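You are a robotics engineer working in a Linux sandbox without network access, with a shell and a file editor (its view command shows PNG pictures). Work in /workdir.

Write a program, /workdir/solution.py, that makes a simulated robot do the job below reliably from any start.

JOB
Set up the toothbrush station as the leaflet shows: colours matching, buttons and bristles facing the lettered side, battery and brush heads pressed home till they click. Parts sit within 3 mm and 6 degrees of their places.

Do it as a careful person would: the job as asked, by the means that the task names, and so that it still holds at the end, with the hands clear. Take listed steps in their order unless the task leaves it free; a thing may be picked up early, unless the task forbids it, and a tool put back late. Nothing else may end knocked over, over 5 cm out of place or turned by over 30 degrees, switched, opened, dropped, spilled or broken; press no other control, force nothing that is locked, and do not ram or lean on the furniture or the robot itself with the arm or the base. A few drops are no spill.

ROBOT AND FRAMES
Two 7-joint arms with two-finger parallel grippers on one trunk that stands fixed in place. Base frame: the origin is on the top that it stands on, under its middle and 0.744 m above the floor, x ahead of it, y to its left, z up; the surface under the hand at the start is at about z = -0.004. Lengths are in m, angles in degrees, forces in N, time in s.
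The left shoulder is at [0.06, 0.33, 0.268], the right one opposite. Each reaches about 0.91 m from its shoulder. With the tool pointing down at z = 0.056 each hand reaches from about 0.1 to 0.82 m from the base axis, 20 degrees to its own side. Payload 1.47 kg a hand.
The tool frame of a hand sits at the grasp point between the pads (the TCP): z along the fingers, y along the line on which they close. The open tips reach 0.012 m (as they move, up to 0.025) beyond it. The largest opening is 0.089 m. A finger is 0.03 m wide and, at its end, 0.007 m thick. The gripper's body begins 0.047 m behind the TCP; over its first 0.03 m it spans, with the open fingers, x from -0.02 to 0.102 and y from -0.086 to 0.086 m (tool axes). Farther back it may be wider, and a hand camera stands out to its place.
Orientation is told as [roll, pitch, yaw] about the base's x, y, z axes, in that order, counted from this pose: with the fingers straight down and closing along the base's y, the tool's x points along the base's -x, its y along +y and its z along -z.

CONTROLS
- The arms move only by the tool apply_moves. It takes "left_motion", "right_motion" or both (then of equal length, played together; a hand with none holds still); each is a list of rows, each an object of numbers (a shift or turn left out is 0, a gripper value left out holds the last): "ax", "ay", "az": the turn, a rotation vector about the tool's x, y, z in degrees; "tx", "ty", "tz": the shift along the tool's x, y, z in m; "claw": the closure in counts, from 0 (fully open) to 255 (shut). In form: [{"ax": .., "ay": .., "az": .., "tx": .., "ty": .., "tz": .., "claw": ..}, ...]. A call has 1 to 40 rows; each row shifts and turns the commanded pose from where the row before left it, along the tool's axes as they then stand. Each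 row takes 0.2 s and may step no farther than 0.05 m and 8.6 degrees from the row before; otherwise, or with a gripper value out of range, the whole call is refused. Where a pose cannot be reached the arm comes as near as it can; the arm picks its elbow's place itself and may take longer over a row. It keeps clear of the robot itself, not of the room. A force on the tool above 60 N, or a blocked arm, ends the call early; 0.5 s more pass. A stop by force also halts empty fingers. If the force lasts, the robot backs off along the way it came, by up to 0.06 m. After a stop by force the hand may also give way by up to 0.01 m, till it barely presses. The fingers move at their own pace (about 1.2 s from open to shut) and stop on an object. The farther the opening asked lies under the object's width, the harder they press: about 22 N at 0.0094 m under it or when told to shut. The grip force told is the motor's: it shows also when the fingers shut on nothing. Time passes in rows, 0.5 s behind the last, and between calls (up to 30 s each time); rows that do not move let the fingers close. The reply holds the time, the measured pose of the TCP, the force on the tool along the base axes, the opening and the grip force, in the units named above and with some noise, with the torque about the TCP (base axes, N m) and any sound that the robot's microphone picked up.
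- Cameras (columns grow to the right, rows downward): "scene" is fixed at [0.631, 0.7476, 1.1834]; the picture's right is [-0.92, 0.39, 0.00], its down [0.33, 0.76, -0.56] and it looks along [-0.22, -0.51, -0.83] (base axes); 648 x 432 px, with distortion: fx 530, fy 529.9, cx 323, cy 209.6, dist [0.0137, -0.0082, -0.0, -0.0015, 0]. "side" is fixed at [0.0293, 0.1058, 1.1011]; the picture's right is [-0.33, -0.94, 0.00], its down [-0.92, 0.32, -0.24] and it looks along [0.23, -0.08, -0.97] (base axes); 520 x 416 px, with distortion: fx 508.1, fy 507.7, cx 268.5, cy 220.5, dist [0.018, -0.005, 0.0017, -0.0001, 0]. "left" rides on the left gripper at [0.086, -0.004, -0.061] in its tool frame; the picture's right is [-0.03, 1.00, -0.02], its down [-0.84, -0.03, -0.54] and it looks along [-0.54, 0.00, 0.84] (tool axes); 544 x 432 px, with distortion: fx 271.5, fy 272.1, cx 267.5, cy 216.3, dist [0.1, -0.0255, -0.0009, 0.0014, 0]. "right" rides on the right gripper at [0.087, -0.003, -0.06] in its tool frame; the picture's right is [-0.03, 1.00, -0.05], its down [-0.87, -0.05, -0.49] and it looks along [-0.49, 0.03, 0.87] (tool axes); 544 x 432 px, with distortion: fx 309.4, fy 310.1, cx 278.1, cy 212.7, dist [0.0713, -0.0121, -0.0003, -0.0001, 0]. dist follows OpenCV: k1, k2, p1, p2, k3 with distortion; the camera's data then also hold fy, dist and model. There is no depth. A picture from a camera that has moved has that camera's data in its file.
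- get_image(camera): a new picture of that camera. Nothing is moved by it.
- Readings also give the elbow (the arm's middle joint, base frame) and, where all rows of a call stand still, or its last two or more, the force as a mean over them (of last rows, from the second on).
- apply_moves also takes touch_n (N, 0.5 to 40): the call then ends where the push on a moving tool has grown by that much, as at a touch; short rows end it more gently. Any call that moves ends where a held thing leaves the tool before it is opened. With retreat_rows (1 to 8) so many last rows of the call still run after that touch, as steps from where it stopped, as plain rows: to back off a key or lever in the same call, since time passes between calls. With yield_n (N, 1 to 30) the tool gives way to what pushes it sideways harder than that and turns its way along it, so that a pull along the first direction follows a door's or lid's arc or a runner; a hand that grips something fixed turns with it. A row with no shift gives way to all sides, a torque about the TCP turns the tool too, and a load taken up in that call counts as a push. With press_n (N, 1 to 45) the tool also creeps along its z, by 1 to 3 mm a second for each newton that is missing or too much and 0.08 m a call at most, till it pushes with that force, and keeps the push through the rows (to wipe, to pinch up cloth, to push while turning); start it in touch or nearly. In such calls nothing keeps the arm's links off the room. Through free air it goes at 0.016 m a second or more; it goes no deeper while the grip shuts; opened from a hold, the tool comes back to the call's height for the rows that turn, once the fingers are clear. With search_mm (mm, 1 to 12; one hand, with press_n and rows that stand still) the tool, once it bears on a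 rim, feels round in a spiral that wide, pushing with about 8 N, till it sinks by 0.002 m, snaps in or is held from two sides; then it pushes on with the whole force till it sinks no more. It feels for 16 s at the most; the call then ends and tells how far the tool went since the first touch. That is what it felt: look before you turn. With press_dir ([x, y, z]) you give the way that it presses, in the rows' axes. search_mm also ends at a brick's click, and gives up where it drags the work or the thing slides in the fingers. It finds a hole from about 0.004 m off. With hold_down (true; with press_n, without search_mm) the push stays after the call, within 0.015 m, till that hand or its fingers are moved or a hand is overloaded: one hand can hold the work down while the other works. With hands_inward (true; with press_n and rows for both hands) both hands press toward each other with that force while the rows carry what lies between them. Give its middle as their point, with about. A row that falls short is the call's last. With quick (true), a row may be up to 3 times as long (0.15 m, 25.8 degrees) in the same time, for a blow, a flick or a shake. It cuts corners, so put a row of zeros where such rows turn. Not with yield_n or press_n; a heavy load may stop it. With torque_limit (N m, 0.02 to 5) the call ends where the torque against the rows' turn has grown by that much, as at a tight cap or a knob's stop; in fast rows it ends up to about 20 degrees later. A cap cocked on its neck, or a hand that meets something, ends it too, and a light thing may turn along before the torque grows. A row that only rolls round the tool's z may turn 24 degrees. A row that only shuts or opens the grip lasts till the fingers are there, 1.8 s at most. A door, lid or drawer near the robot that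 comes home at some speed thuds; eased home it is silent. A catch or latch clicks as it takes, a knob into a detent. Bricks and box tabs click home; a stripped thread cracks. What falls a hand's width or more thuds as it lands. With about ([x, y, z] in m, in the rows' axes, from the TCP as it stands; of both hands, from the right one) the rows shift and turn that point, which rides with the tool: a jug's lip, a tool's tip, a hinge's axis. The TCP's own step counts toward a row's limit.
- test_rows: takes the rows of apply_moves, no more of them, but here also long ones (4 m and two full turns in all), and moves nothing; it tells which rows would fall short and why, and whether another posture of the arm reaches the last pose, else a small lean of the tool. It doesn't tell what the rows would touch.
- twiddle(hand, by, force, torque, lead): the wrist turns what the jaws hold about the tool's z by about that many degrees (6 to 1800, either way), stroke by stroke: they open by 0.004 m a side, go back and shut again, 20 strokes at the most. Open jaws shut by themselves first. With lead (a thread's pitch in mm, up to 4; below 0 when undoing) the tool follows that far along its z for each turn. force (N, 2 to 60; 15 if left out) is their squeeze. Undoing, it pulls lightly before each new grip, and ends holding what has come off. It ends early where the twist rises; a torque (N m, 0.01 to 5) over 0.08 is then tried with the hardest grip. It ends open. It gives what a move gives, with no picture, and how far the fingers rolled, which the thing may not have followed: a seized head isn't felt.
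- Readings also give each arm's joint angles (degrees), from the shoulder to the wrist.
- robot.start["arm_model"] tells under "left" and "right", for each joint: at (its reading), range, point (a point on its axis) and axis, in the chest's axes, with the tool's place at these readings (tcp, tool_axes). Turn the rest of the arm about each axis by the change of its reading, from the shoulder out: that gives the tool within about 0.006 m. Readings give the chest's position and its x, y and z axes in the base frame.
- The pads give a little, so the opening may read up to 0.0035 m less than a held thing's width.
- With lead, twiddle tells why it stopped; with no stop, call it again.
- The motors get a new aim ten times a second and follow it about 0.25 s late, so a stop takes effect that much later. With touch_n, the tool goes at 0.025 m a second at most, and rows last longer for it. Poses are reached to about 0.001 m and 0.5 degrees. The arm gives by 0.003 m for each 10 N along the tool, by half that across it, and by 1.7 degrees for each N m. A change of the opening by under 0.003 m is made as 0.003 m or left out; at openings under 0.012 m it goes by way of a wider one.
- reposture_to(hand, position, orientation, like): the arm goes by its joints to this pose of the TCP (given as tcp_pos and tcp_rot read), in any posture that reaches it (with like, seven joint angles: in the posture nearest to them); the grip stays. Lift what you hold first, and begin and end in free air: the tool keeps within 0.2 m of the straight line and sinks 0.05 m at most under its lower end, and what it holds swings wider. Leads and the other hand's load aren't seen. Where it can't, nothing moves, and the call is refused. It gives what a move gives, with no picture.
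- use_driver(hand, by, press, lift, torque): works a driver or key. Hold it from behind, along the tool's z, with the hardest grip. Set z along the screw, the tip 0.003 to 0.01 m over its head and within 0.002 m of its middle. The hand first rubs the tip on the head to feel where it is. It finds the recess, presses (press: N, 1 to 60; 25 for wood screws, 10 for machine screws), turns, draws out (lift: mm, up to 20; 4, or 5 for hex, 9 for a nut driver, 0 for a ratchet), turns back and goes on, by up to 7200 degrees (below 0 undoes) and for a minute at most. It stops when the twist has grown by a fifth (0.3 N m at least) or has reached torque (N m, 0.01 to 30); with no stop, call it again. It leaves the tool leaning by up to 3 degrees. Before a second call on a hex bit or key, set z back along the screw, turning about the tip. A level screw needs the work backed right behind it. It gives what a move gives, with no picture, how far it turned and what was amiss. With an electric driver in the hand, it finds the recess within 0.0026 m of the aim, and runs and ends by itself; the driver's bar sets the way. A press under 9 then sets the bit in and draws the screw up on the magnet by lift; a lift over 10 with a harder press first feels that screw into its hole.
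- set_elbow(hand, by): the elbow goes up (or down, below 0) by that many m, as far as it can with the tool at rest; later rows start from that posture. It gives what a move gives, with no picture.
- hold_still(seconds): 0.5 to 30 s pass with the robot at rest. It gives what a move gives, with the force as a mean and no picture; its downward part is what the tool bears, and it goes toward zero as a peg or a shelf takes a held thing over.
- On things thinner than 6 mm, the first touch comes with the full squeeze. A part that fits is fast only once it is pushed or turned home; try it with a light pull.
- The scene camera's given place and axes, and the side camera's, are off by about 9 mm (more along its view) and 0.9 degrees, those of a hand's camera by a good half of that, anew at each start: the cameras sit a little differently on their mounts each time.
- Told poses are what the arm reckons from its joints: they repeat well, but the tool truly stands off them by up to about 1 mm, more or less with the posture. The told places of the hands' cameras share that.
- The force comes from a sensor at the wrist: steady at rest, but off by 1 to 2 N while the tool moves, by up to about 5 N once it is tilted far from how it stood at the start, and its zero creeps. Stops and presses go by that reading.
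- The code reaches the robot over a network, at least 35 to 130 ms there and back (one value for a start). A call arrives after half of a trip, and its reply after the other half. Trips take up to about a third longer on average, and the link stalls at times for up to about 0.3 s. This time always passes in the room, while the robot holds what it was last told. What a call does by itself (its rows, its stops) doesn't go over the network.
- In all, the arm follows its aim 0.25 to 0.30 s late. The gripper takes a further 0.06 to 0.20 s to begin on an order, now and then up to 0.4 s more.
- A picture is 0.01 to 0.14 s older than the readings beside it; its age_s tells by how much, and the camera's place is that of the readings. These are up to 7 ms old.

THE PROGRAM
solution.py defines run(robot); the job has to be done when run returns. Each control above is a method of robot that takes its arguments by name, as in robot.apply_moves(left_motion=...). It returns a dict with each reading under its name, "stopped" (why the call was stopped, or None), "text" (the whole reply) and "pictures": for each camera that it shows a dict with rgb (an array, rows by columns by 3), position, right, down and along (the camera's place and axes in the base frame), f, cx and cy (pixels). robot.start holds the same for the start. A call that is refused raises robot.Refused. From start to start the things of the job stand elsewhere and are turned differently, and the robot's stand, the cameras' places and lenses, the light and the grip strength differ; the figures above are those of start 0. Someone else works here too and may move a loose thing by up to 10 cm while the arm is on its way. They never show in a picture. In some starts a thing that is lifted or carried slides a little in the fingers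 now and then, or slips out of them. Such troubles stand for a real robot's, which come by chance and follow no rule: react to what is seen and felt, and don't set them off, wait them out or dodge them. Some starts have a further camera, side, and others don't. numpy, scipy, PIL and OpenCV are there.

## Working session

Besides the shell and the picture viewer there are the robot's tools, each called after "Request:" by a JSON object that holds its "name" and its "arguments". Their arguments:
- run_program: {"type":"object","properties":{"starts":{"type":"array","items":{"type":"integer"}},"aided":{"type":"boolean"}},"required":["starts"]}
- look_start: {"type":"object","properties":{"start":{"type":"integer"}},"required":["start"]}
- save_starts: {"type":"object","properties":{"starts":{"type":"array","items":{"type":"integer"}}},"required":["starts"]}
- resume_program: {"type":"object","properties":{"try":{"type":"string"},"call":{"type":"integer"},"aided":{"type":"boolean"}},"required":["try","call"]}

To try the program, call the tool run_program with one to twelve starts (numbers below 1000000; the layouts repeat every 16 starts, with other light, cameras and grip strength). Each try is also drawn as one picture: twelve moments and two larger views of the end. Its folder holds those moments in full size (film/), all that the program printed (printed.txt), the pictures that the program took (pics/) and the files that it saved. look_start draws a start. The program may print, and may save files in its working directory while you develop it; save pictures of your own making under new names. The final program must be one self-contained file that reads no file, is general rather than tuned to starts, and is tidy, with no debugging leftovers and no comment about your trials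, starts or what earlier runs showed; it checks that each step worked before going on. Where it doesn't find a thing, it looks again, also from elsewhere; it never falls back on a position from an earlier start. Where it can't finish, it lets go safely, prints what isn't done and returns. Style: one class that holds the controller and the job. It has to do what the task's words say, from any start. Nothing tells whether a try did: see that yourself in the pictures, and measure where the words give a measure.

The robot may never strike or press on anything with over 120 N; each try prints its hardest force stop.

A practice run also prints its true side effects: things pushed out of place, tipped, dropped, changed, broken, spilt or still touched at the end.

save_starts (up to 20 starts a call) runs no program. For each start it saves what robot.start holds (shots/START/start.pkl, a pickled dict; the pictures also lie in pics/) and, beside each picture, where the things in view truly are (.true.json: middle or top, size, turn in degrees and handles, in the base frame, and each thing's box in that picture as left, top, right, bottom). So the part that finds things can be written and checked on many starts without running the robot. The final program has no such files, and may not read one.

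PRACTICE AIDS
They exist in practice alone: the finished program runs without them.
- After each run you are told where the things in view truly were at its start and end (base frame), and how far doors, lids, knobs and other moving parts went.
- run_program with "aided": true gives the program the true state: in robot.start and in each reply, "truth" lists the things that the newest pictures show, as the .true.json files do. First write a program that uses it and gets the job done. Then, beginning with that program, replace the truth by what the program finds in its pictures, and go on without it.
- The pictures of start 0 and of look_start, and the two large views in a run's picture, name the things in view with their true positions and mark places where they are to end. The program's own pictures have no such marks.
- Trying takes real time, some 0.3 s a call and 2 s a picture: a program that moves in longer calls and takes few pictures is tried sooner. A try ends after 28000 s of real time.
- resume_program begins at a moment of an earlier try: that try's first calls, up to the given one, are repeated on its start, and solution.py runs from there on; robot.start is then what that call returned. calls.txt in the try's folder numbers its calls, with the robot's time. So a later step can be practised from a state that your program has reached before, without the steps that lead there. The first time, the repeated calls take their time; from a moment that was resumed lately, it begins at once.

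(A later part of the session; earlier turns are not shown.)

Request:
{"name": "run_program", "arguments": {"starts": [96,97,98,99,100,101,102,103], "aided": true}}

```text
start 96: the program ran to its end; ended at 1290 s after 888 calls; force stops 0; side effects: none; picture: runs/036_start96/film.png
truly, at the start (base frame, m): station base middle [0.304, 0.105, 0.018], turned 156.0 degrees; blue toothbrush handle middle [0.428, 0.335, 0.073], turned -89.0 degrees; blue brush collar middle [0.356, 0.303, 0.0], turned -144.0 degrees; pink toothbrush handle middle [0.3, 0.343, 0.073], turned -93.0 degrees; pink brush collar middle [0.397, 0.239, 0.0], turned -41.0 degrees; green toothbrush handle middle [0.364, 0.388, 0.073], turned -118.0 degrees; green brush collar middle [0.491, 0.422, 0.0], turned 120.0 degrees; floss box middle [0.554, -0.267, 0.018], turned 42.0 degrees; sand timer middle [0.5, 0.016, 0.034], turned -173.0 degrees; rinse cup middle [0.108, -0.197, 0.032], turned -134.0 degrees; brush head middle [0.357, -0.095, 0.044], turned -109.0 degrees; brush head middle [0.361, -0.162, 0.044], turned -73.0 degrees; brush head middle [0.346, -0.21, 0.044], turned -86.0 degrees; battery pack middle [0.351, -0.316, 0.007], turned 148.0 degrees; lid middle [0.73, -0.21, 0.263], turned -102.0 degrees; leaflet middle [0.663, 0.107, 0.127], turned -92.0 degrees
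truly, at the end (base frame, m): station base middle [0.305, 0.105, 0.018], turned 156.0 degrees; blue toothbrush handle middle [0.409, 0.085, 0.093], turned 154.0 degrees; blue brush collar middle [0.409, 0.084, 0.148], turned -170.0 degrees; pink toothbrush handle middle [0.357, 0.107, 0.093], turned 157.0 degrees; pink brush collar middle [0.357, 0.107, 0.148], turned -65.0 degrees; green toothbrush handle middle [0.306, 0.13, 0.093], turned 158.0 degrees; green brush collar middle [0.306, 0.129, 0.148], turned 66.0 degrees; floss box middle [0.249, 0.084, 0.039], turned 156.0 degrees; sand timer middle [0.19, 0.112, 0.055], turned -137.0 degrees; rinse cup middle [0.236, 0.158, 0.052], turned -173.0 degrees; brush head middle [0.357, 0.109, 0.19], turned 157.0 degrees; brush head middle [0.41, 0.086, 0.19], turned 155.0 degrees; brush head middle [0.307, 0.132, 0.19], turned 158.0 degrees; battery pack middle [0.357, 0.037, 0.033], turned -24.0 degrees; parts bin middle [0.411, -0.451, 0.064], turned -91.0 degrees; parts bin middle [0.402, 0.636, 0.064], turned -67.0 degrees

start 97: the program ran to its end; ended at 1328 s after 930 calls; force stops 0; side effects: none; picture: runs/036_start97/film.png
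truly, at the start (base frame, m): station base middle [0.22, 0.002, 0.019], turned -130.0 degrees; blue toothbrush handle middle [0.264, 0.232, 0.074], turned -93.0 degrees; blue brush collar middle [0.36, 0.269, 0.001], turned -157.0 degrees; pink toothbrush handle middle [0.391, 0.248, 0.074], turned -61.0 degrees; pink brush collar middle [0.287, 0.19, 0.001], turned 153.0 degrees; green toothbrush handle middle [0.427, 0.399, 0.074], turned -85.0 degrees; green brush collar middle [0.312, 0.286, 0.001], turned 109.0 degrees; floss box middle [0.397, -0.183, 0.019], turned -71.0 degrees; sand timer middle [0.444, -0.17, 0.035], turned -118.0 degrees; rinse cup middle [0.155, -0.212, 0.033], turned 168.0 degrees; brush head middle [0.332, -0.211, 0.045], turned -79.0 degrees; brush head middle [0.343, -0.271, 0.045], turned -72.0 degrees; brush head middle [0.358, -0.299, 0.045], turned -76.0 degrees; battery pack middle [0.454, -0.365, 0.008], turned -140.0 degrees; lid middle [0.666, -0.27, 0.264], turned -71.0 degrees; laundry detergent middle [0.666, -0.27, 0.139], turned -71.0 degrees
truly, at the end (base frame, m): station base middle [0.22, 0.002, 0.019], turned -130.0 degrees; blue toothbrush handle middle [0.268, 0.097, 0.094], turned -130.0 degrees; blue brush collar middle [0.269, 0.097, 0.148], turned 162.0 degrees; pink toothbrush handle middle [0.232, 0.054, 0.094], turned -130.0 degrees; pink brush collar middle [0.233, 0.054, 0.148], turned 127.0 degrees; green toothbrush handle middle [0.196, 0.009, 0.094], turned -131.0 degrees; green brush collar middle [0.196, 0.009, 0.148], turned 52.0 degrees; floss box middle [0.225, -0.056, 0.039], turned -130.0 degrees; sand timer middle [0.182, -0.106, 0.055], turned -83.0 degrees; rinse cup middle [0.151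, -0.05, 0.053], turned 162.0 degrees; brush head middle [0.195, 0.011, 0.191], turned -130.0 degrees; brush head middle [0.267, 0.098, 0.191], turned -131.0 degrees; brush head middle [0.231, 0.055, 0.191], turned -130.0 degrees; battery pack middle [0.3, 0.033, 0.034], turned -130.0 degrees; parts bin middle [0.348, 0.552, 0.062], turned -68.0 degrees; parts bin middle [0.418, -0.522, 0.062], turned -87.0 degrees
Setback: the cup is no longer where it was

start 98: the program ran to its end; ended at 1440 s after 976 calls; force stops 0; side effects: none; picture: runs/036_start98/film.png
truly, at the start (base frame, m): station base middle [0.281, 0.068, 0.015], turned -52.0 degrees; blue toothbrush handle middle [0.338, 0.384, 0.069], turned -83.0 degrees; blue brush collar middle [0.449, 0.45, -0.003], turned -43.0 degrees; pink toothbrush handle middle [0.292, 0.293, 0.069], turned -83.0 degrees; pink brush collar middle [0.409, 0.375, -0.003], turned 112.0 degrees; green toothbrush handle middle [0.455, 0.268, 0.069], turned -82.0 degrees; green brush collar middle [0.356, 0.329, -0.003], turned 61.0 degrees; floss box middle [0.209, -0.287, 0.015], turned -173.0 degrees; sand timer middle [0.412, -0.129, 0.031], turned -60.0 degrees; rinse cup middle [0.169, -0.167, 0.029], turned 49.0 degrees; brush head middle [0.362, -0.157, 0.041], turned -92.0 degrees; brush head middle [0.357, -0.185, 0.041], turned -103.0 degrees; brush head middle [0.357, -0.226, 0.041], turned -80.0 degrees; battery pack middle [0.482, -0.317, 0.004], turned -41.0 degrees; parts bin middle [0.389, 0.587, 0.06], turned -84.0 degrees; leaflet middle [0.636, 0.073, 0.122], turned -92.0 degrees
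truly, at the end (base frame, m): station base middle [0.281, 0.068, 0.015], turned -52.0 degrees; blue toothbrush handle middle [0.201, 0.134, 0.089], turned -51.0 degrees; blue brush collar middle [0.201, 0.134, 0.143], turned -111.0 degrees; pink toothbrush handle middle [0.235, 0.09, 0.089], turned -52.0 degrees; pink brush collar middle [0.235, 0.09, 0.143], turned 45.0 degrees; green toothbrush handle middle [0.269, 0.046, 0.089], turned -52.0 degrees; green brush collar middle [0.27, 0.047, 0.143], turned 9.0 degrees; floss box middle [0.34, 0.059, 0.035], turned 127.0 degrees; sand timer middle [0.377, 0.007, 0.051], turned -37.0 degrees; rinse cup middle [0.316, -0.01, 0.049], turned 44.0 degrees; brush head middle [0.234, 0.088, 0.184], turned -52.0 degrees; brush head middle [0.199, 0.133, 0.184], turned -52.0 degrees; brush head middle [0.268, 0.045, 0.184], turned -53.0 degrees; battery pack middle [0.268, 0.151, 0.03], turned -52.0 degrees; parts bin middle [0.389, 0.587, 0.06], turned -84.0 degrees; parts bin middle [0.425, -0.436, 0.06], turned -117.0 degrees
Setback: the cup is no longer where it was

start 99: the program ran to its end; ended at 1510 s after 958 calls; force stops 1, the hardest at 60 N; side effects: none; picture: runs/036_start99/film.png
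truly, at the start (base frame, m): station base middle [0.329, 0.119, 0.018], turned -171.0 degrees; blue toothbrush handle middle [0.22, 0.324, 0.074], turned -36.0 degrees; blue brush collar middle [0.078, 0.188, 0.0], turned -51.0 degrees; pink toothbrush handle middle [0.356, 0.281, 0.074], turned -36.0 degrees; pink brush collar middle [0.09, 0.238, 0.0], turned -9.0 degrees; green toothbrush handle middle [0.267, 0.388, 0.074], turned -120.0 degrees; green brush collar middle [0.298, 0.256, 0.0], turned 178.0 degrees; floss box middle [0.438, -0.094, 0.018], turned -14.0 degrees; sand timer middle [0.111, 0.08, 0.035], turned -34.0 degrees; rinse cup middle [0.515, -0.148, 0.032], turned -153.0 degrees; brush head middle [0.336, -0.121, 0.045], turned -87.0 degrees; brush head middle [0.33, -0.158, 0.045], turned -91.0 degrees; brush head middle [0.336, -0.191, 0.045], turned -87.0 degrees; battery pack middle [0.231, -0.325, 0.007], turned 167.0 degrees; lid middle [0.615, 0.498, 0.108], turned -128.0 degrees; lid middle [0.685, -0.184, 0.263], turned -52.0 degrees
truly, at the end (base frame, m): station base middle [0.332, 0.119, 0.018], turned -171.0 degrees; blue toothbrush handle middle [0.432, 0.159, 0.095], turned -170.0 degrees; blue brush collar middle [0.432, 0.159, 0.15], turned -12.0 degrees; pink toothbrush handle middle [0.376, 0.15, 0.095], turned -170.0 degrees; pink brush collar middle [0.376, 0.151, 0.15], turned 48.0 degrees; green toothbrush handle middle [0.32, 0.141, 0.095], turned -170.0 degrees; green brush collar middle [0.32, 0.142, 0.15], turned 158.0 degrees; floss box middle [0.297, 0.071, 0.039], turned 9.0 degrees; sand timer middle [0.23, 0.062, 0.056], turned -40.0 degrees; rinse cup middle [0.244, 0.126, 0.053], turned -114.0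 degrees; brush head middle [0.432, 0.161, 0.193], turned -170.0 degrees; brush head middle [0.319, 0.143, 0.193], turned -170.0 degrees; brush head middle [0.376, 0.152, 0.194], turned -170.0 degrees; battery pack middle [0.414, 0.09, 0.034], turned 9.0 degrees; parts bin middle [0.295, 0.658, 0.055], turned -87.0 degrees; parts bin middle [0.414, -0.422, 0.055], turned -87.0 degrees
Setback: the battery slid in the fingers
Setback: the battery slipped out of the fingers
Setback: the battery slipped out of the fingers

start 100: the program ran to its end; ended at 1228 s after 857 calls; force stops 0; side effects: none; picture: runs/036_start100/film.png
truly, at the start (base frame, m): station base middle [0.242, -0.015, 0.014], turned 165.0 degrees; blue toothbrush handle middle [0.321, 0.237, 0.069], turned -113.0 degrees; blue brush collar middle [0.36, 0.197, -0.004], turned 48.0 degrees; pink toothbrush handle middle [0.431, 0.269, 0.069], turned -84.0 degrees; pink brush collar middle [0.319, 0.163, -0.004], turned 110.0 degrees; green toothbrush handle middle [0.231, 0.163, 0.069], turned -106.0 degrees; green brush collar middle [0.172, 0.205, -0.004], turned -154.0 degrees; floss box middle [0.133, -0.217, 0.014], turned -124.0 degrees; sand timer middle [0.48, -0.152, 0.03], turned 152.0 degrees; rinse cup middle [0.475, 0.09, 0.028], turned 177.0 degrees; brush head middle [0.375, -0.22, 0.041], turned -95.0 degrees; brush head middle [0.369, -0.298, 0.041], turned -90.0 degrees; brush head middle [0.385, -0.335, 0.041], turned -86.0 degrees; battery pack middle [0.511, -0.281, 0.003], turned -49.0 degrees; leaflet middle [0.676, 0.048, 0.115], turned -91.0 degrees; lid middle [0.699, 0.373, 0.103], turned -62.0 degrees
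truly, at the end (base frame, m): station base middle [0.242, -0.015, 0.014], turned 165.0 degrees; blue toothbrush handle middle [0.35, -0.019, 0.09], turned 167.0 degrees; blue brush collar middle [0.35, -0.019, 0.145], turned 17.0 degrees; pink toothbrush handle middle [0.294, -0.005, 0.09], turned 164.0 degrees; pink brush collar middle [0.294, -0.004, 0.145], turned 115.0 degrees; green toothbrush handle middle [0.239, 0.01, 0.09], turned 164.0 degrees; green brush collar middle [0.239, 0.011, 0.145], turned -138.0 degrees; floss box middle [0.19, -0.043, 0.035], turned 164.0 degrees; sand timer middle [0.126, -0.024, 0.051], turned -147.0 degrees; rinse cup middle [0.165, 0.027, 0.049], turned 131.0 degrees; brush head middle [0.295, -0.003, 0.188], turned 164.0 degrees; brush head middle [0.24, 0.012, 0.188], turned 165.0 degrees; brush head middle [0.35, -0.017, 0.188], turned 165.0 degrees; battery pack middle [0.304, -0.075, 0.029], turned -15.0 degrees; parts bin middle [0.373, 0.504, 0.058], turned -42.0 degrees; parts bin middle [0.419, -0.535, 0.058], turned -72.0 degrees

start 101: the program ran to its end; ended at 1236 s after 844 calls; force stops 0; side effects: none; picture: runs/036_start101/film.png
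truly, at the start (base frame, m): station base middle [0.212, -0.05, 0.018], turned -86.0 degrees; blue toothbrush handle middle [0.307, 0.247, 0.075], turned -72.0 degrees; blue brush collar middle [0.434, 0.034, 0.0], turned -152.0 degrees; pink toothbrush handle middle [0.348, 0.143, 0.075], turned -69.0 degrees; pink brush collar middle [0.483, -0.015, 0.0], turned 10.0 degrees; green toothbrush handle middle [0.425, 0.195, 0.075], turned -67.0 degrees; green brush collar middle [0.363, 0.181, 0.0], turned 13.0 degrees; floss box middle [0.127, -0.407, 0.018], turned 125.0 degrees; sand timer middle [0.462, -0.457, 0.035], turned -8.0 degrees; rinse cup middle [0.434, -0.365, 0.032], turned 110.0 degrees; brush head middle [0.356, -0.279, 0.045], turned -88.0 degrees; brush head middle [0.35, -0.336, 0.045], turned -79.0 degrees; brush head middle [0.345, -0.39, 0.045], turned -75.0 degrees; battery pack middle [0.214, -0.352, 0.006], turned 167.0 degrees; lid middle [0.638, 0.265, 0.11], turned -84.0 degrees; leaflet middle [0.634, -0.062, 0.118], turned -85.0 degrees
truly, at the end (base frame, m): station base middle [0.212, -0.05, 0.018], turned -86.0 degrees; blue toothbrush handle middle [0.18, 0.056, 0.097], turned -87.0 degrees; blue brush collar middle [0.181, 0.056, 0.153], turned -178.0 degrees; pink toothbrush handle middle [0.185, -0.003, 0.097], turned -85.0 degrees; pink brush collar middle [0.185, -0.002, 0.153], turned -16.0 degrees; green toothbrush handle middle [0.188, -0.061, 0.097], turned -86.0 degrees; green brush collar middle [0.188, -0.061, 0.153], turned -29.0 degrees; floss box middle [0.259, -0.09, 0.04], turned -86.0 degrees; sand timer middle [0.261, -0.158, 0.056], turned 26.0 degrees; rinse cup middle [0.197, -0.139, 0.054], turned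 178.0 degrees; brush head middle [0.186, -0.062, 0.198], turned -87.0 degrees; brush head middle [0.178, 0.056, 0.197], turned -88.0 degrees; brush head middle [0.183, -0.003, 0.197], turned -86.0 degrees; battery pack middle [0.25, 0.032, 0.035], turned -86.0 degrees; parts bin middle [0.353, 0.492, 0.057], turned -86.0 degrees; parts bin middle [0.394, -0.613, 0.057], turned -78.0 degrees

start 102: the program ran to its end; ended at 1602 s after 1017 calls; force stops 0; side effects: none; picture: runs/036_start102/film.png
truly, at the start (base frame, m): station base middle [0.26, 0.05, 0.015], turned -80.0 degrees; blue toothbrush handle middle [0.307, 0.431, 0.07], turned -81.0 degrees; blue brush collar middle [0.164, 0.415, -0.003], turned 137.0 degrees; pink toothbrush handle middle [0.196, 0.231, 0.07], turned -56.0 degrees; pink brush collar middle [0.369, 0.114, -0.003], turned -65.0 degrees; green toothbrush handle middle [0.264, 0.274, 0.07], turned -73.0 degrees; green brush collar middle [0.361, 0.068, -0.003], turned 179.0 degrees; floss box middle [0.379, -0.391, 0.015], turned -1.0 degrees; sand timer middle [0.301, -0.369, 0.031], turned -94.0 degrees; rinse cup middle [0.449, 0.014, 0.029], turned 102.0 degrees; brush head middle [0.316, -0.171, 0.042], turned -72.0 degrees; brush head middle [0.317, -0.212, 0.042], turned -83.0 degrees; brush head middle [0.323, -0.257, 0.042], turned -78.0 degrees; battery pack middle [0.11, 0.055, 0.004], turned 136.0 degrees; lid middle [0.621, -0.303, 0.26], turned -125.0 degrees; laundry detergent middle [0.621, -0.303, 0.135], turned -125.0 degrees
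truly, at the end (base frame, m): station base middle [0.262, 0.049, 0.015], turned -80.0 degrees; blue toothbrush handle middle [0.22, 0.146, 0.091], turned -78.0 degrees; blue brush collar middle [0.22, 0.146, 0.146], turned 88.0 degrees; pink toothbrush handle middle [0.23, 0.09, 0.091], turned -80.0 degrees; pink brush collar middle [0.23, 0.09, 0.146], turned -84.0 degrees; green toothbrush handle middle [0.24, 0.034, 0.091], turned -78.0 degrees; green brush collar middle [0.241, 0.035, 0.146], turned 161.0 degrees; floss box middle [0.311, 0.014, 0.036], turned 100.0 degrees; sand timer middle [0.321, -0.051, 0.052], turned -84.0 degrees; rinse cup middle [0.257, -0.039, 0.05], turned 113.0 degrees; brush head middle [0.239, 0.034, 0.188], turned -78.0 degrees; brush head middle [0.218, 0.146, 0.188], turned -78.0 degrees; brush head middle [0.228, 0.09, 0.188], turned -79.0 degrees; battery pack middle [0.289, 0.131, 0.03], turned -79.0 degrees; parts bin middle [0.306, 0.588, 0.052], turned -84.0 degrees; parts bin middle [0.38, -0.503, 0.052], turned -87.0 degrees
Setback: the floss does not go in

start 103: the program ran to its end; ended at 1383 s after 958 calls; force stops 0; side effects: none; picture: runs/036_start103/film.png
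truly, at the start (base frame, m): station base middle [0.279, -0.084, 0.019], turned 177.0 degrees; blue toothbrush handle middle [0.307, 0.197, 0.075], turned -102.0 degrees; blue brush collar middle [0.529, 0.019, 0.001], turned 110.0 degrees; pink toothbrush handle middle [0.276, 0.152, 0.075], turned -99.0 degrees; pink brush collar middle [0.309, 0.087, 0.001], turned 122.0 degrees; green toothbrush handle middle [0.362, 0.168, 0.075], turned -107.0 degrees; green brush collar middle [0.361, 0.337, 0.001], turned 80.0 degrees; floss box middle [0.304, -0.513, 0.019], turned -136.0 degrees; sand timer middle [0.495, -0.054, 0.035], turned -69.0 degrees; rinse cup middle [0.493, -0.345, 0.033], turned 38.0 degrees; brush head middle [0.352, -0.323, 0.046], turned -114.0 degrees; brush head middle [0.322, -0.363, 0.046], turned -87.0 degrees; brush head middle [0.325, -0.405, 0.046], turned -88.0 degrees; battery pack middle [0.165, -0.454, 0.007], turned 133.0 degrees; lid middle [0.663, -0.473, 0.263], turned -53.0 degrees; laundry detergent middle [0.663, -0.473, 0.138], turned -53.0 degrees
truly, at the end (base frame, m): station base middle [0.279, -0.084, 0.019], turned 177.0 degrees; blue toothbrush handle middle [0.385, -0.066, 0.096], turned 177.0 degrees; blue brush collar middle [0.385, -0.066, 0.151], turned 92.0 degrees; pink toothbrush handle middle [0.328, -0.063, 0.096], turned 177.0 degrees; pink brush collar middle [0.328, -0.063, 0.151], turned 102.0 degrees; green toothbrush handle middle [0.27, -0.06, 0.096], turned 178.0 degrees; green brush collar middle [0.271, -0.06, 0.151], turned 29.0 degrees; floss box middle [0.233, -0.123, 0.04], turned 177.0 degrees; sand timer middle [0.167, -0.118, 0.056], turned -103.0 degrees; rinse cup middle [0.194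, -0.057, 0.054], turned 107.0 degrees; brush head middle [0.385, -0.064, 0.194], turned 177.0 degrees; brush head middle [0.271, -0.057, 0.194], turned 177.0 degrees; brush head middle [0.328, -0.061, 0.194], turned 177.0 degrees; battery pack middle [0.353, -0.13, 0.035], turned -3.0 degrees; parts bin middle [0.34, -0.651, 0.061], turned -93.0 degrees; parts bin middle [0.454, 0.458, 0.061], turned -94.0 degrees
Setback: the green handle's head slipped out of the fingers
```

```bash
cd /workdir && ls && ls runs | tail -12 && grep -n -i "slid\|slipped\|force\|stopped" runs/036_start99/log.txt | head -40
```

```text
dev
pics
runs
shots
solution.py
src
start0
viz
035_start92
035_start93
035_start94
035_start95
036_start100
036_start101
036_start102
036_start103
036_start96
036_start97
036_start98
036_start99
166:[160 310]     . apply r 23  [0.3379, -0.0167, 0.1462] [0.1, 54.1, 17.0] F [-2.1, -0.7, -2.6] w 0.0521 q [  64   44  -37   83   32  116 -175] {'stopped': 'stopped in row 23 (right hand): the held thing left the tool;=', 'heard': 'thud'}
167:[160 310] TROUBLE the battery slid in the fingers attempt>step>move_on>make_room>set_aside>set_down>travel>advance>follow>arrived>check_grip
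170:[162 311] TROUBLE the battery slipped out of the fingers attempt>step>free_hand>go>follow>arrived>check_grip
229:[222 402]     . apply l 14  [0.3175, -0.0176, 0.0826] [0.0, -0.3, -81.6] F [0.4, -0.5, 0.2] w 0.0 q [ 48   6   5 136  -1  37 152] {'stopped': 'stopped in row 1 (left hand): the held thing left the tool;='}
230:[222 402] TROUBLE the battery slipped out of the fingers attempt>step>move_on>insert>travel>advance>follow>arrived>check_grip
303:[297 543]     . apply l 14 {'touch_n': 4} [0.4119, 0.0897, 0.072] [0.1, -0.3, -170.7] F [0.3, 0.0, 0.8] w 0.0208 q [ 62   8 -27 137   7  36  39] {'stopped': "stopped in row 8 (left hand): TOUCH"}
342:[331 580]     . apply l 22 {'touch_n': 3} [0.4107, 0.0903, 0.0795] [-0.1, 0.1, 109.2] F [0.6, 0.0, -0.2] w 0.0 q [ 58   6 -23 138   4  37 -39] {'stopped': "stopped in row 19 (left hand): TOUCH"}
348:[337 586]     . apply l 1  [0.4107, 0.0898, 0.0742] [-0.5, 1.0, 109.2] F [0.5, 0.0, -0.2] w 0.0 q [ 52   6 -17 139   4  34 -39] {'stopped': 'stopped in row 1 (left hand): the force on the tool passed its limit at 60 N (the readings are from after the stop);=', 'heard': 'snap', 'stops so far': '1, the hardest at 60 N'}
391:[375 625]     . apply l 13 {'touch_n': 4} [0.2344, 0.055, 0.1069] [0.2, -15.0, 129.1] F [0.9, -0.2, 0.1] w 0.0211 q [ 74  -5 -17 142   0  58   6] {'stopped': "stopped in row 6 (left hand): TOUCH", 'stops so far': '1, the hardest at 60 N'}
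394:[377 627]     . apply l 12 {'touch_n': 4} [0.2351, 0.0543, 0.107] [-0.3, -15.2, 129.3] F [0.8, -0.1, 0.0] w 0.0211 q [ 73  -5 -16 142   0  58   6] {'stopped': "stopped in row 5 (left hand): TOUCH", 'stops so far': '1, the hardest at 60 N'}
397:[379 632]     . apply l 12 {'touch_n': 4} [0.2334, 0.0568, 0.0957] [0.2, -15.1, 129.1] F [0.8, -0.3, 0.2] w 0.0211 q [ 73  -4 -16 143   1  56   6] {'stopped': "stopped in row 12 (left hand): TOUCH", 'stops so far': '1, the hardest at 60 N'}
445:[421 694]     . apply r 14 {'touch_n': 4} [0.296, 0.0701, 0.0659] [0.0, 0.0, -170.7] F [0.1, 0.2, 0.8] w 0.0152 q [ 30  16  30 129 -13  38  60] {'stopped': "stopped in row 14 (right hand): TOUCH", 'stops so far': '1, the hardest at 60 N'}
493:[464 751]     . apply r 10 {'touch_n': 4} [0.2441, 0.1256, 0.0929] [0.1, -0.3, -50.7] F [0.1, 0.1, 0.3] w 0.0527 q [ 55  15  14 122  -6  43 -57] {'stopped': "stopped in row 10 (right hand): TOUCH", 'stops so far': '1, the hardest at 60 N'}
589:[548 899]     . apply l 20 {'touch_n': 4} [0.3716, 0.1541, 0.1341] [0.0, -14.9, -50.7] F [-0.3, -0.4, -0.4] w 0.0245 q [-13 -28  43 158  43  37 125] {'stopped': "stopped in row 20 (left hand): TOUCH", 'stops so far': '1, the hardest at 60 N'}
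632:[588 953]     . apply l 21 {'touch_n': 4} [0.3185, 0.1354, 0.1342] [0.1, 15.1, -95.1] F [-0.3, -0.1, -0.4] w 0.0223 q [ 13 -15  31 147  -5  56 130] {'stopped': "stopped in row 21 (left hand): TOUCH", 'stops so far': '1, the hardest at 60 N'}
669:[625 1029]     . apply l 6 {'touch_n': 2.5} [0.0797, 0.1832, 0.025] [0.2, -29.7, 105.0] F [0.8, -0.1, 0.3] w 0.036 q [ 54 -11  28 167  10  52  -3] {'stopped': "stopped in row 6 (left hand): TOUCH", 'stops so far': '1, the hardest at 60 N'}
683:[635 1045]     . apply l 24 {'touch_n': 4} [0.4354, 0.1565, 0.1763] [-0.1, -30.1, 144.6] F [1.1, -0.2, -0.1] w 0.018 q [ 26  17   2 104  -5  90  -7] {'stopped': "stopped in row 24 (left hand): TOUCH", 'stops so far': '1, the hardest at 60 N'}
715:[668 1094]     . apply l 6 {'touch_n': 2.5} [0.0928, 0.2304, 0.0251] [-0.1, -35.7, 105.0] F [0.9, -0.6, -0.4] w 0.0357 q [ 53 -12  23 171   4  56  -5] {'stopped': "stopped in row 6 (left hand): TOUCH", 'stops so far': '1, the hardest at 60 N'}
729:[678 1109]     . apply l 24 {'touch_n': 4} [0.3848, 0.1474, 0.1767] [0.3, -35.8, 159.0] F [0.9, -0.1, 0.2] w 0.0177 q [ 27  14   0 108   4  93   5] {'stopped': "stopped in row 23 (left hand): TOUCH", 'stops so far': '1, the hardest at 60 N'}
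761:[711 1164]     . apply l 7 {'touch_n': 2.5} [0.2951, 0.2563, 0.0243] [-0.2, -15.0, 165.1] F [0.2, 0.1, -0.2] w 0.0353 q [ 13  -5   4 161   1  39   1] {'stopped': "stopped in row 7 (left hand): TOUCH", 'stops so far': '1, the hardest at 60 N'}
775:[721 1178]     . apply l 24 {'touch_n': 4} [0.3173, 0.1432, 0.1752] [0.2, -14.8, 144.8] F [0.8, -0.4, -0.2] w 0.0177 q [ 22 -14  13 138   3  70  -2] {'stopped': "stopped in row 24 (left hand): TOUCH", 'stops so far': '1, the hardest at 60 N'}
828:[769 1240]     . apply r 18 {'touch_n': 4} [0.4324, 0.1589, 0.2379] [-0.3, -0.1, -80.3] F [0.1, 0.3, -0.5] w 0.0105 q [ 46  30   9  76  -4  76 -44] {'stopped': "stopped in row 17 (right hand): TOUCH", 'stops so far': '1, the hardest at 60 N'}
894:[819 1320]     . apply r 18 {'touch_n': 4} [0.3762, 0.1498, 0.2388] [0.0, 0.1, -80.9] F [-0.2, 0.3, 0.2] w 0.0105 q [ 52  20   6  89  -2  71 -41] {'stopped': "stopped in row 16 (right hand): TOUCH", 'stops so far': '1, the hardest at 60 N'}
958:[868 1389]     . apply r 18 {'touch_n': 4} [0.3198, 0.1406, 0.2409] [-0.2, -0.1, -79.9] F [0.0, 0.3, -1.0] w 0.0105 q [ 44  13  18  99  -4  69 -36] {'stopped': "stopped in row 14 (right hand): TOUCH", 'stops so far': '1, the hardest at 60 N'}
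```

```bash
cd /workdir && wc -l src/*.py && cat dev/l.sh && cat dev/tr.sh && cat dev/build.py
```

```text
   280 src/a_geometry.py
   110 src/b_models.py
   232 src/c_vision.py
   207 src/d_search.py
   217 src/e_arm.py
   261 src/f_control.py
   285 src/g_seeing.py
   539 src/h_job.py
  2131 total
#!/bin/bash
# dev/l.sh RUN from to [grep -E pattern]
awk -F'[][ ]' -v a=$2 -v b=$3 '$2>=a && $2<=b' /workdir/runs/$1/log.txt | grep -v "travel" | grep -E "${4:-.}" | sed -E 's/ q \[[^]]*\]//; s/ +/ /g' | cut -c1-${W:-170}
#!/bin/bash
# troubles of runs, repeats folded
for r in "$@"; do for d in /workdir/runs/$r; do echo -n "== $(basename $d): "; grep -E "TROUBLE|CHAOS|END|CRASH|Error" $d/log.txt | sed -E "s/^\[([0-9]+) [0-9]+\] TROUBLE/\1/; s/^.[0-9]+ [0-9]+. CHAOS/0 CHAOS/; s/[a-z_>]*check_grip//; s/attempt>(step>)?(move_on>)?//; s/locate>close_in>close_views>/L>/; s/ handle's head/-head/g; s/the //g; s/undone.*//; s/hand was stopped on its way/STOP/; s/ out of fingers//; s/is no longer where it was/moved/; s/there is //" | awk '{k=$0; sub(/^[0-9]+ /,"",k); if(k==p){n++}else{if(n)printf "(x%d)",n+1; printf " | %s",$0; n=0}; p=k}END{print ""}'; done; done
import glob,sys,re
s=''.join(open(f).read() for f in sorted(glob.glob('/workdir/src/[a-y]_*.py')))
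if len(sys.argv)>1 and sys.argv[1]=='final':
    s=''.join(l for l in s.splitlines(True) if not re.match(r'\s*(note|keep_\w+)\(',l))
else: s+=open('/workdir/dev/hooks.py').read()
if len(sys.argv)>2: s=s.replace('_CHAOS = {}','_CHAOS = dict('+sys.argv[2]+')')
compile(s,'solution.py','exec');open('/workdir/solution.py','w').write(s);print(s.count('\n'),'lines')
```

```bash
cd /workdir && W=260 dev/l.sh 036_start99 325 345; grep -n "def press_home" -A62 src/h_job.py | head -100
```

```text
[326 571] . apply l 9 [0.4178, 0.0654, 0.154] [0.0, -7.0, 109.3] F [0.6, -0.2, -0.5] w 0.0887 
[327 571] fit 47 base [50, 51, 52, 53] q 0.72 sh 3.30 d [ 0. -0. 0.] [-0. -0. -0.] [ 0.3291 0.1196 -0.0027] yaw -170.7 lean 0.0
[327 571] fit 48 battery [50, 51, 52, 53] q 0.85 sh 4.00 d [-0.3 0.2 3.8] [ 1.7 -0.8 -0. ] [0.411 0.0907 0.0221] yaw -170.8 lean 1.9
[327 571] fit 49 battery [50, 51, 52, 53] q 0.85 sh 4.00 d [-0.3 0.2 -0.2] [ 1.7 -0.8 -0.1] [0.411 0.0907 0.0221] yaw -170.8 lean 1.9
[327 571] fit 50 battery [50, 51, 52, 53] q 0.75 sh 4.00 d [ 0.1 0.2 -7.7] [ 1.6 0.7 -0.3] [0.4114 0.0906 0.0226] yaw -171.1 lean 1.8
[327 571] CHECK battery 0.85 [-0.3 0.2 3.8] 1.9 -0.1
[329 574] . apply l 3 [0.4112, 0.0903, 0.1046] [-0.1, 0.1, 109.1] F [0.6, -0.2, -0.3] w 0.0887 
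[330 576] . apply l 1 [0.4112, 0.0906, 0.1048] [-0.2, 0.1, 109.2] F [0.6, 0.0, -0.4] w 0.0 
[331 580] . apply l 22 {'touch_n': 3} [0.4107, 0.0903, 0.0795] [-0.1, 0.1, 109.2] F [0.6, 0.0, -0.2] w 0.0 {'stopped': "stopped in row 19 (left hand): TOUCH"}
[332 581] . apply l 1 [0.4117, 0.0894, 0.0794] [-0.2, 0.2, 109.2] F [-0.4, 0.7, 5.1] w 0.0 
[333 582] . apply l 1 [0.4119, 0.0894, 0.0793] [-0.2, 0.4, 109.1] F [-1.9, 0.2, 11.0] w 0.0 
[334 583] . apply l 1 [0.4116, 0.0894, 0.0791] [-0.3, 0.6, 109.2] F [-1.4, 1.1, 15.8] w 0.0 
[335 584] . apply l 1 [0.411, 0.0899, 0.0787] [-0.4, 0.9, 109.1] F [-0.7, -1.0, 18.2] w 0.0 
[336 584] . apply l 1 [0.4105, 0.0896, 0.0782] [-0.5, 0.9, 109.1] F [-3.7, 0.0, 24.2] w 0.0 
[337 586] . apply l 1 [0.4107, 0.0898, 0.0742] [-0.5, 1.0, 109.2] F [0.5, 0.0, -0.2] w 0.0 {'stopped': 'stopped in row 1 (left hand): the force on the tool passed its limit at 60 N (the readings are from after the stop);=', 'heard': 'snap', 'stops so far': '1,
[337 586] PRESS True [-0. 0. 0.] [-0.6 -0.7 -1. ]
[338 586] . apply l 1 [0.4107, 0.0895, 0.0741] [-0.3, 0.0, 109.2] F [0.4, -0.5, -0.6] w 0.0 {'stops so far': '1, the hardest at 60 N'}
[339 587] . apply l 1 [0.4113, 0.0908, 0.1057] [-0.1, 0.1, 109.2] F [0.8, -0.1, -0.2] w 0.0 {'stops so far': '1, the hardest at 60 N'}
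[342 590] . apply l 4 [0.4111, 0.0868, 0.1206] [-0.2, -7.3, 129.4] F [0.7, -0.2, -0.7] w 0.0 {'stops so far': '1, the hardest at 60 N'}
[343 592] . apply l 1 [0.4114, 0.0868, 0.1205] [0.2, -7.2, 129.1] F [0.9, 0.1, -0.6] w 0.0887 {'stops so far': '1, the hardest at 60 N'}
[344 592] truth station base [0.332, 0.118, 0.018] -171.0 0
[344 592] truth battery pack [0.414, 0.089, 0.034] 9.0 0
306:    def press_home(self, thing, tool):
307-        """Presses straight down, ever harder, till a part clicks or the tool is past a pose."""
308-        first, start, rest = self.hand.aim, self.tool(), self.read("wrist_force")
309-        for _ in range(25):
310-            force = self.read("wrist_force") - rest
311-            if self.clicked or force[2] > FIRM or self.tool()[2, 3] < tool[2, 3] - 0.005:
312-                break
313-            aside = force[:2] * GIVE / 2 - (self.tool() - start)[:2, 3]
314-            aim = shift(*aside, -min((FIRM + 4 - force[2]) * GIVE, 0.003)) @ self.hand.aim
315-            self.play(rows_through([self.hand.aim, aim]))
316-            self.hand.aim = self.tool() if self.reading["stopped"] else aim
317-        note("PRESS", self.clicked, (self.read("wrist_force") - rest).round(), ((self.tool() - tool)[:3, 3] * 1000).round(1))
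318-        is_home = not self.load and force[2] > FIRM and abs(self.tool()[2, 3] - tool[2, 3]) < 0.002
319-        thing.clicked = self.clicked or is_home
320-        self.follow([raised(first, self.tool()[2, 3] - first[2, 3])])
321-
322-    def press_on_top(self, thing):
323-        """Presses a part home with the shut fingertips."""
324-        top = apply(self.seat_of(thing, thing.pose), UP * thing.skin[:, 2].max() * self.scale)
325-        yaw = heading(-self.hand.aim[:3, 0])
326-        turns = np.array(list(itertools.product((0, -90, 90, 180), (0, -15, 15))))
327-        tools = [tool_pose(top, yaw + spin, pitch) @ shift(z=-tip_reach(0)) for spin, pitch in turns]
328-        costs = work_cost(self.room(thing), self.hand.arm, tools, 0)[0] + np.abs(turns) @ (0.01, 0.2)
329-        tool = tools[costs.argmin()]
330-        self.travel(raised(tool, 0.03), [tool])
331-        self.grip(0)
332-        self.clicked = False
333-        self.lower(raised(tool, -0.003), 3)
334-        self.press_home(thing, tool)
335-        self.go(raised(tool, 0.03))
336-
337-    def insert(self, thing, goal):
338-        """Brings the load over its seat, lowers it in and presses it home if it has to click."""
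339-        hover = thing.entry * self.scale + 0.011
340-        tool = goal @ inverse(self.load.pose)
341-        self.travel(raised(tool, hover), [tool])
342-        self.clicked = False
343-        for offsets in PECKS:
344-            tool = self.align(thing)
345-            if apart(raised(tool, hover), self.tool())[0] > 0.0025:
346-                self.go(raised(tool, hover))
347-                tool = self.align(thing)
348-            if self.peck(thing, tool, offsets) or (offsets is PECKS[-1] and self.feel_round(thing, tool)):
349-                break
350-            self.go(raised(self.hand.aim, 0.008), raised(tool, hover))
351-        else:
352-            raise RuntimeError(f"the {thing.name} does not go in")
353-        if thing.clicks:
354-            self.press_home(thing, tool)
355-        self.let_go()
356-
357-    def straighten(self, thing):
358-        """Turns a seated handle till it faces the front; if it has its head, then by that."""
359-        held = next((other for other in self.parts if other.clicked and other.carrier == thing.name), thing)
360-        change = placed(self.seat_of(thing, thing.pose), thing.pose[:3, 3]) @ inverse(thing.pose)
361-        pick = self.first_reachable(self.picks(held, self.room(held)))
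362-        if pick is None:
363-            raise RuntimeError(f"there is no room to turn the {thing.name}")
364-        self.seize(pick)
365-        self.go(change @ self.hand.aim)
366-        self.let_go()
367-
368-    # ------------------------------------------------------------ checking
```

```bash
cd /workdir && dev/tr.sh '036_*' | cut -c1-600
```

```text
== 036_start100:  | [857 1228] END real 1299 cpu 239 
== 036_start101:  | [844 1236] END real 1341 cpu 276 
== 036_start102:  | 409 floss does not go in insert | [1017 1602] END real 1607 cpu 309 
== 036_start103:  | 739 green-head slipped  | [958 1383] END real 1388 cpu 272 
== 036_start96:  | [888 1290] END real 1359 cpu 283 
== 036_start97:  | 372 cup moved take>seize | [930 1328] END real 1382 cpu 258 
== 036_start98:  | 407 cup moved take>seize | [976 1440] END real 1415 cpu 255 
== 036_start99:  | 160 battery slid in fingers  | 162 battery slipped (x2) | [958 1510] END real 1578 cpu 349 
```

```bash
cd /workdir && cp -r src /tmp/src_0105i && python dev/build.py final && grep -n "note(\|keep_\|truth\|open(" solution.py | head; cp solution.py /tmp/final_c.py; python -m pyflakes solution.py 2>&1 | head; grep -n "^class \|^def run" solution.py; awk 'length>110' solution.py | wc -l
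```

```text
2116 lines
python3.13: No module named pyflakes
1052:class StationSetup:
2115:def run(robot):
19
```

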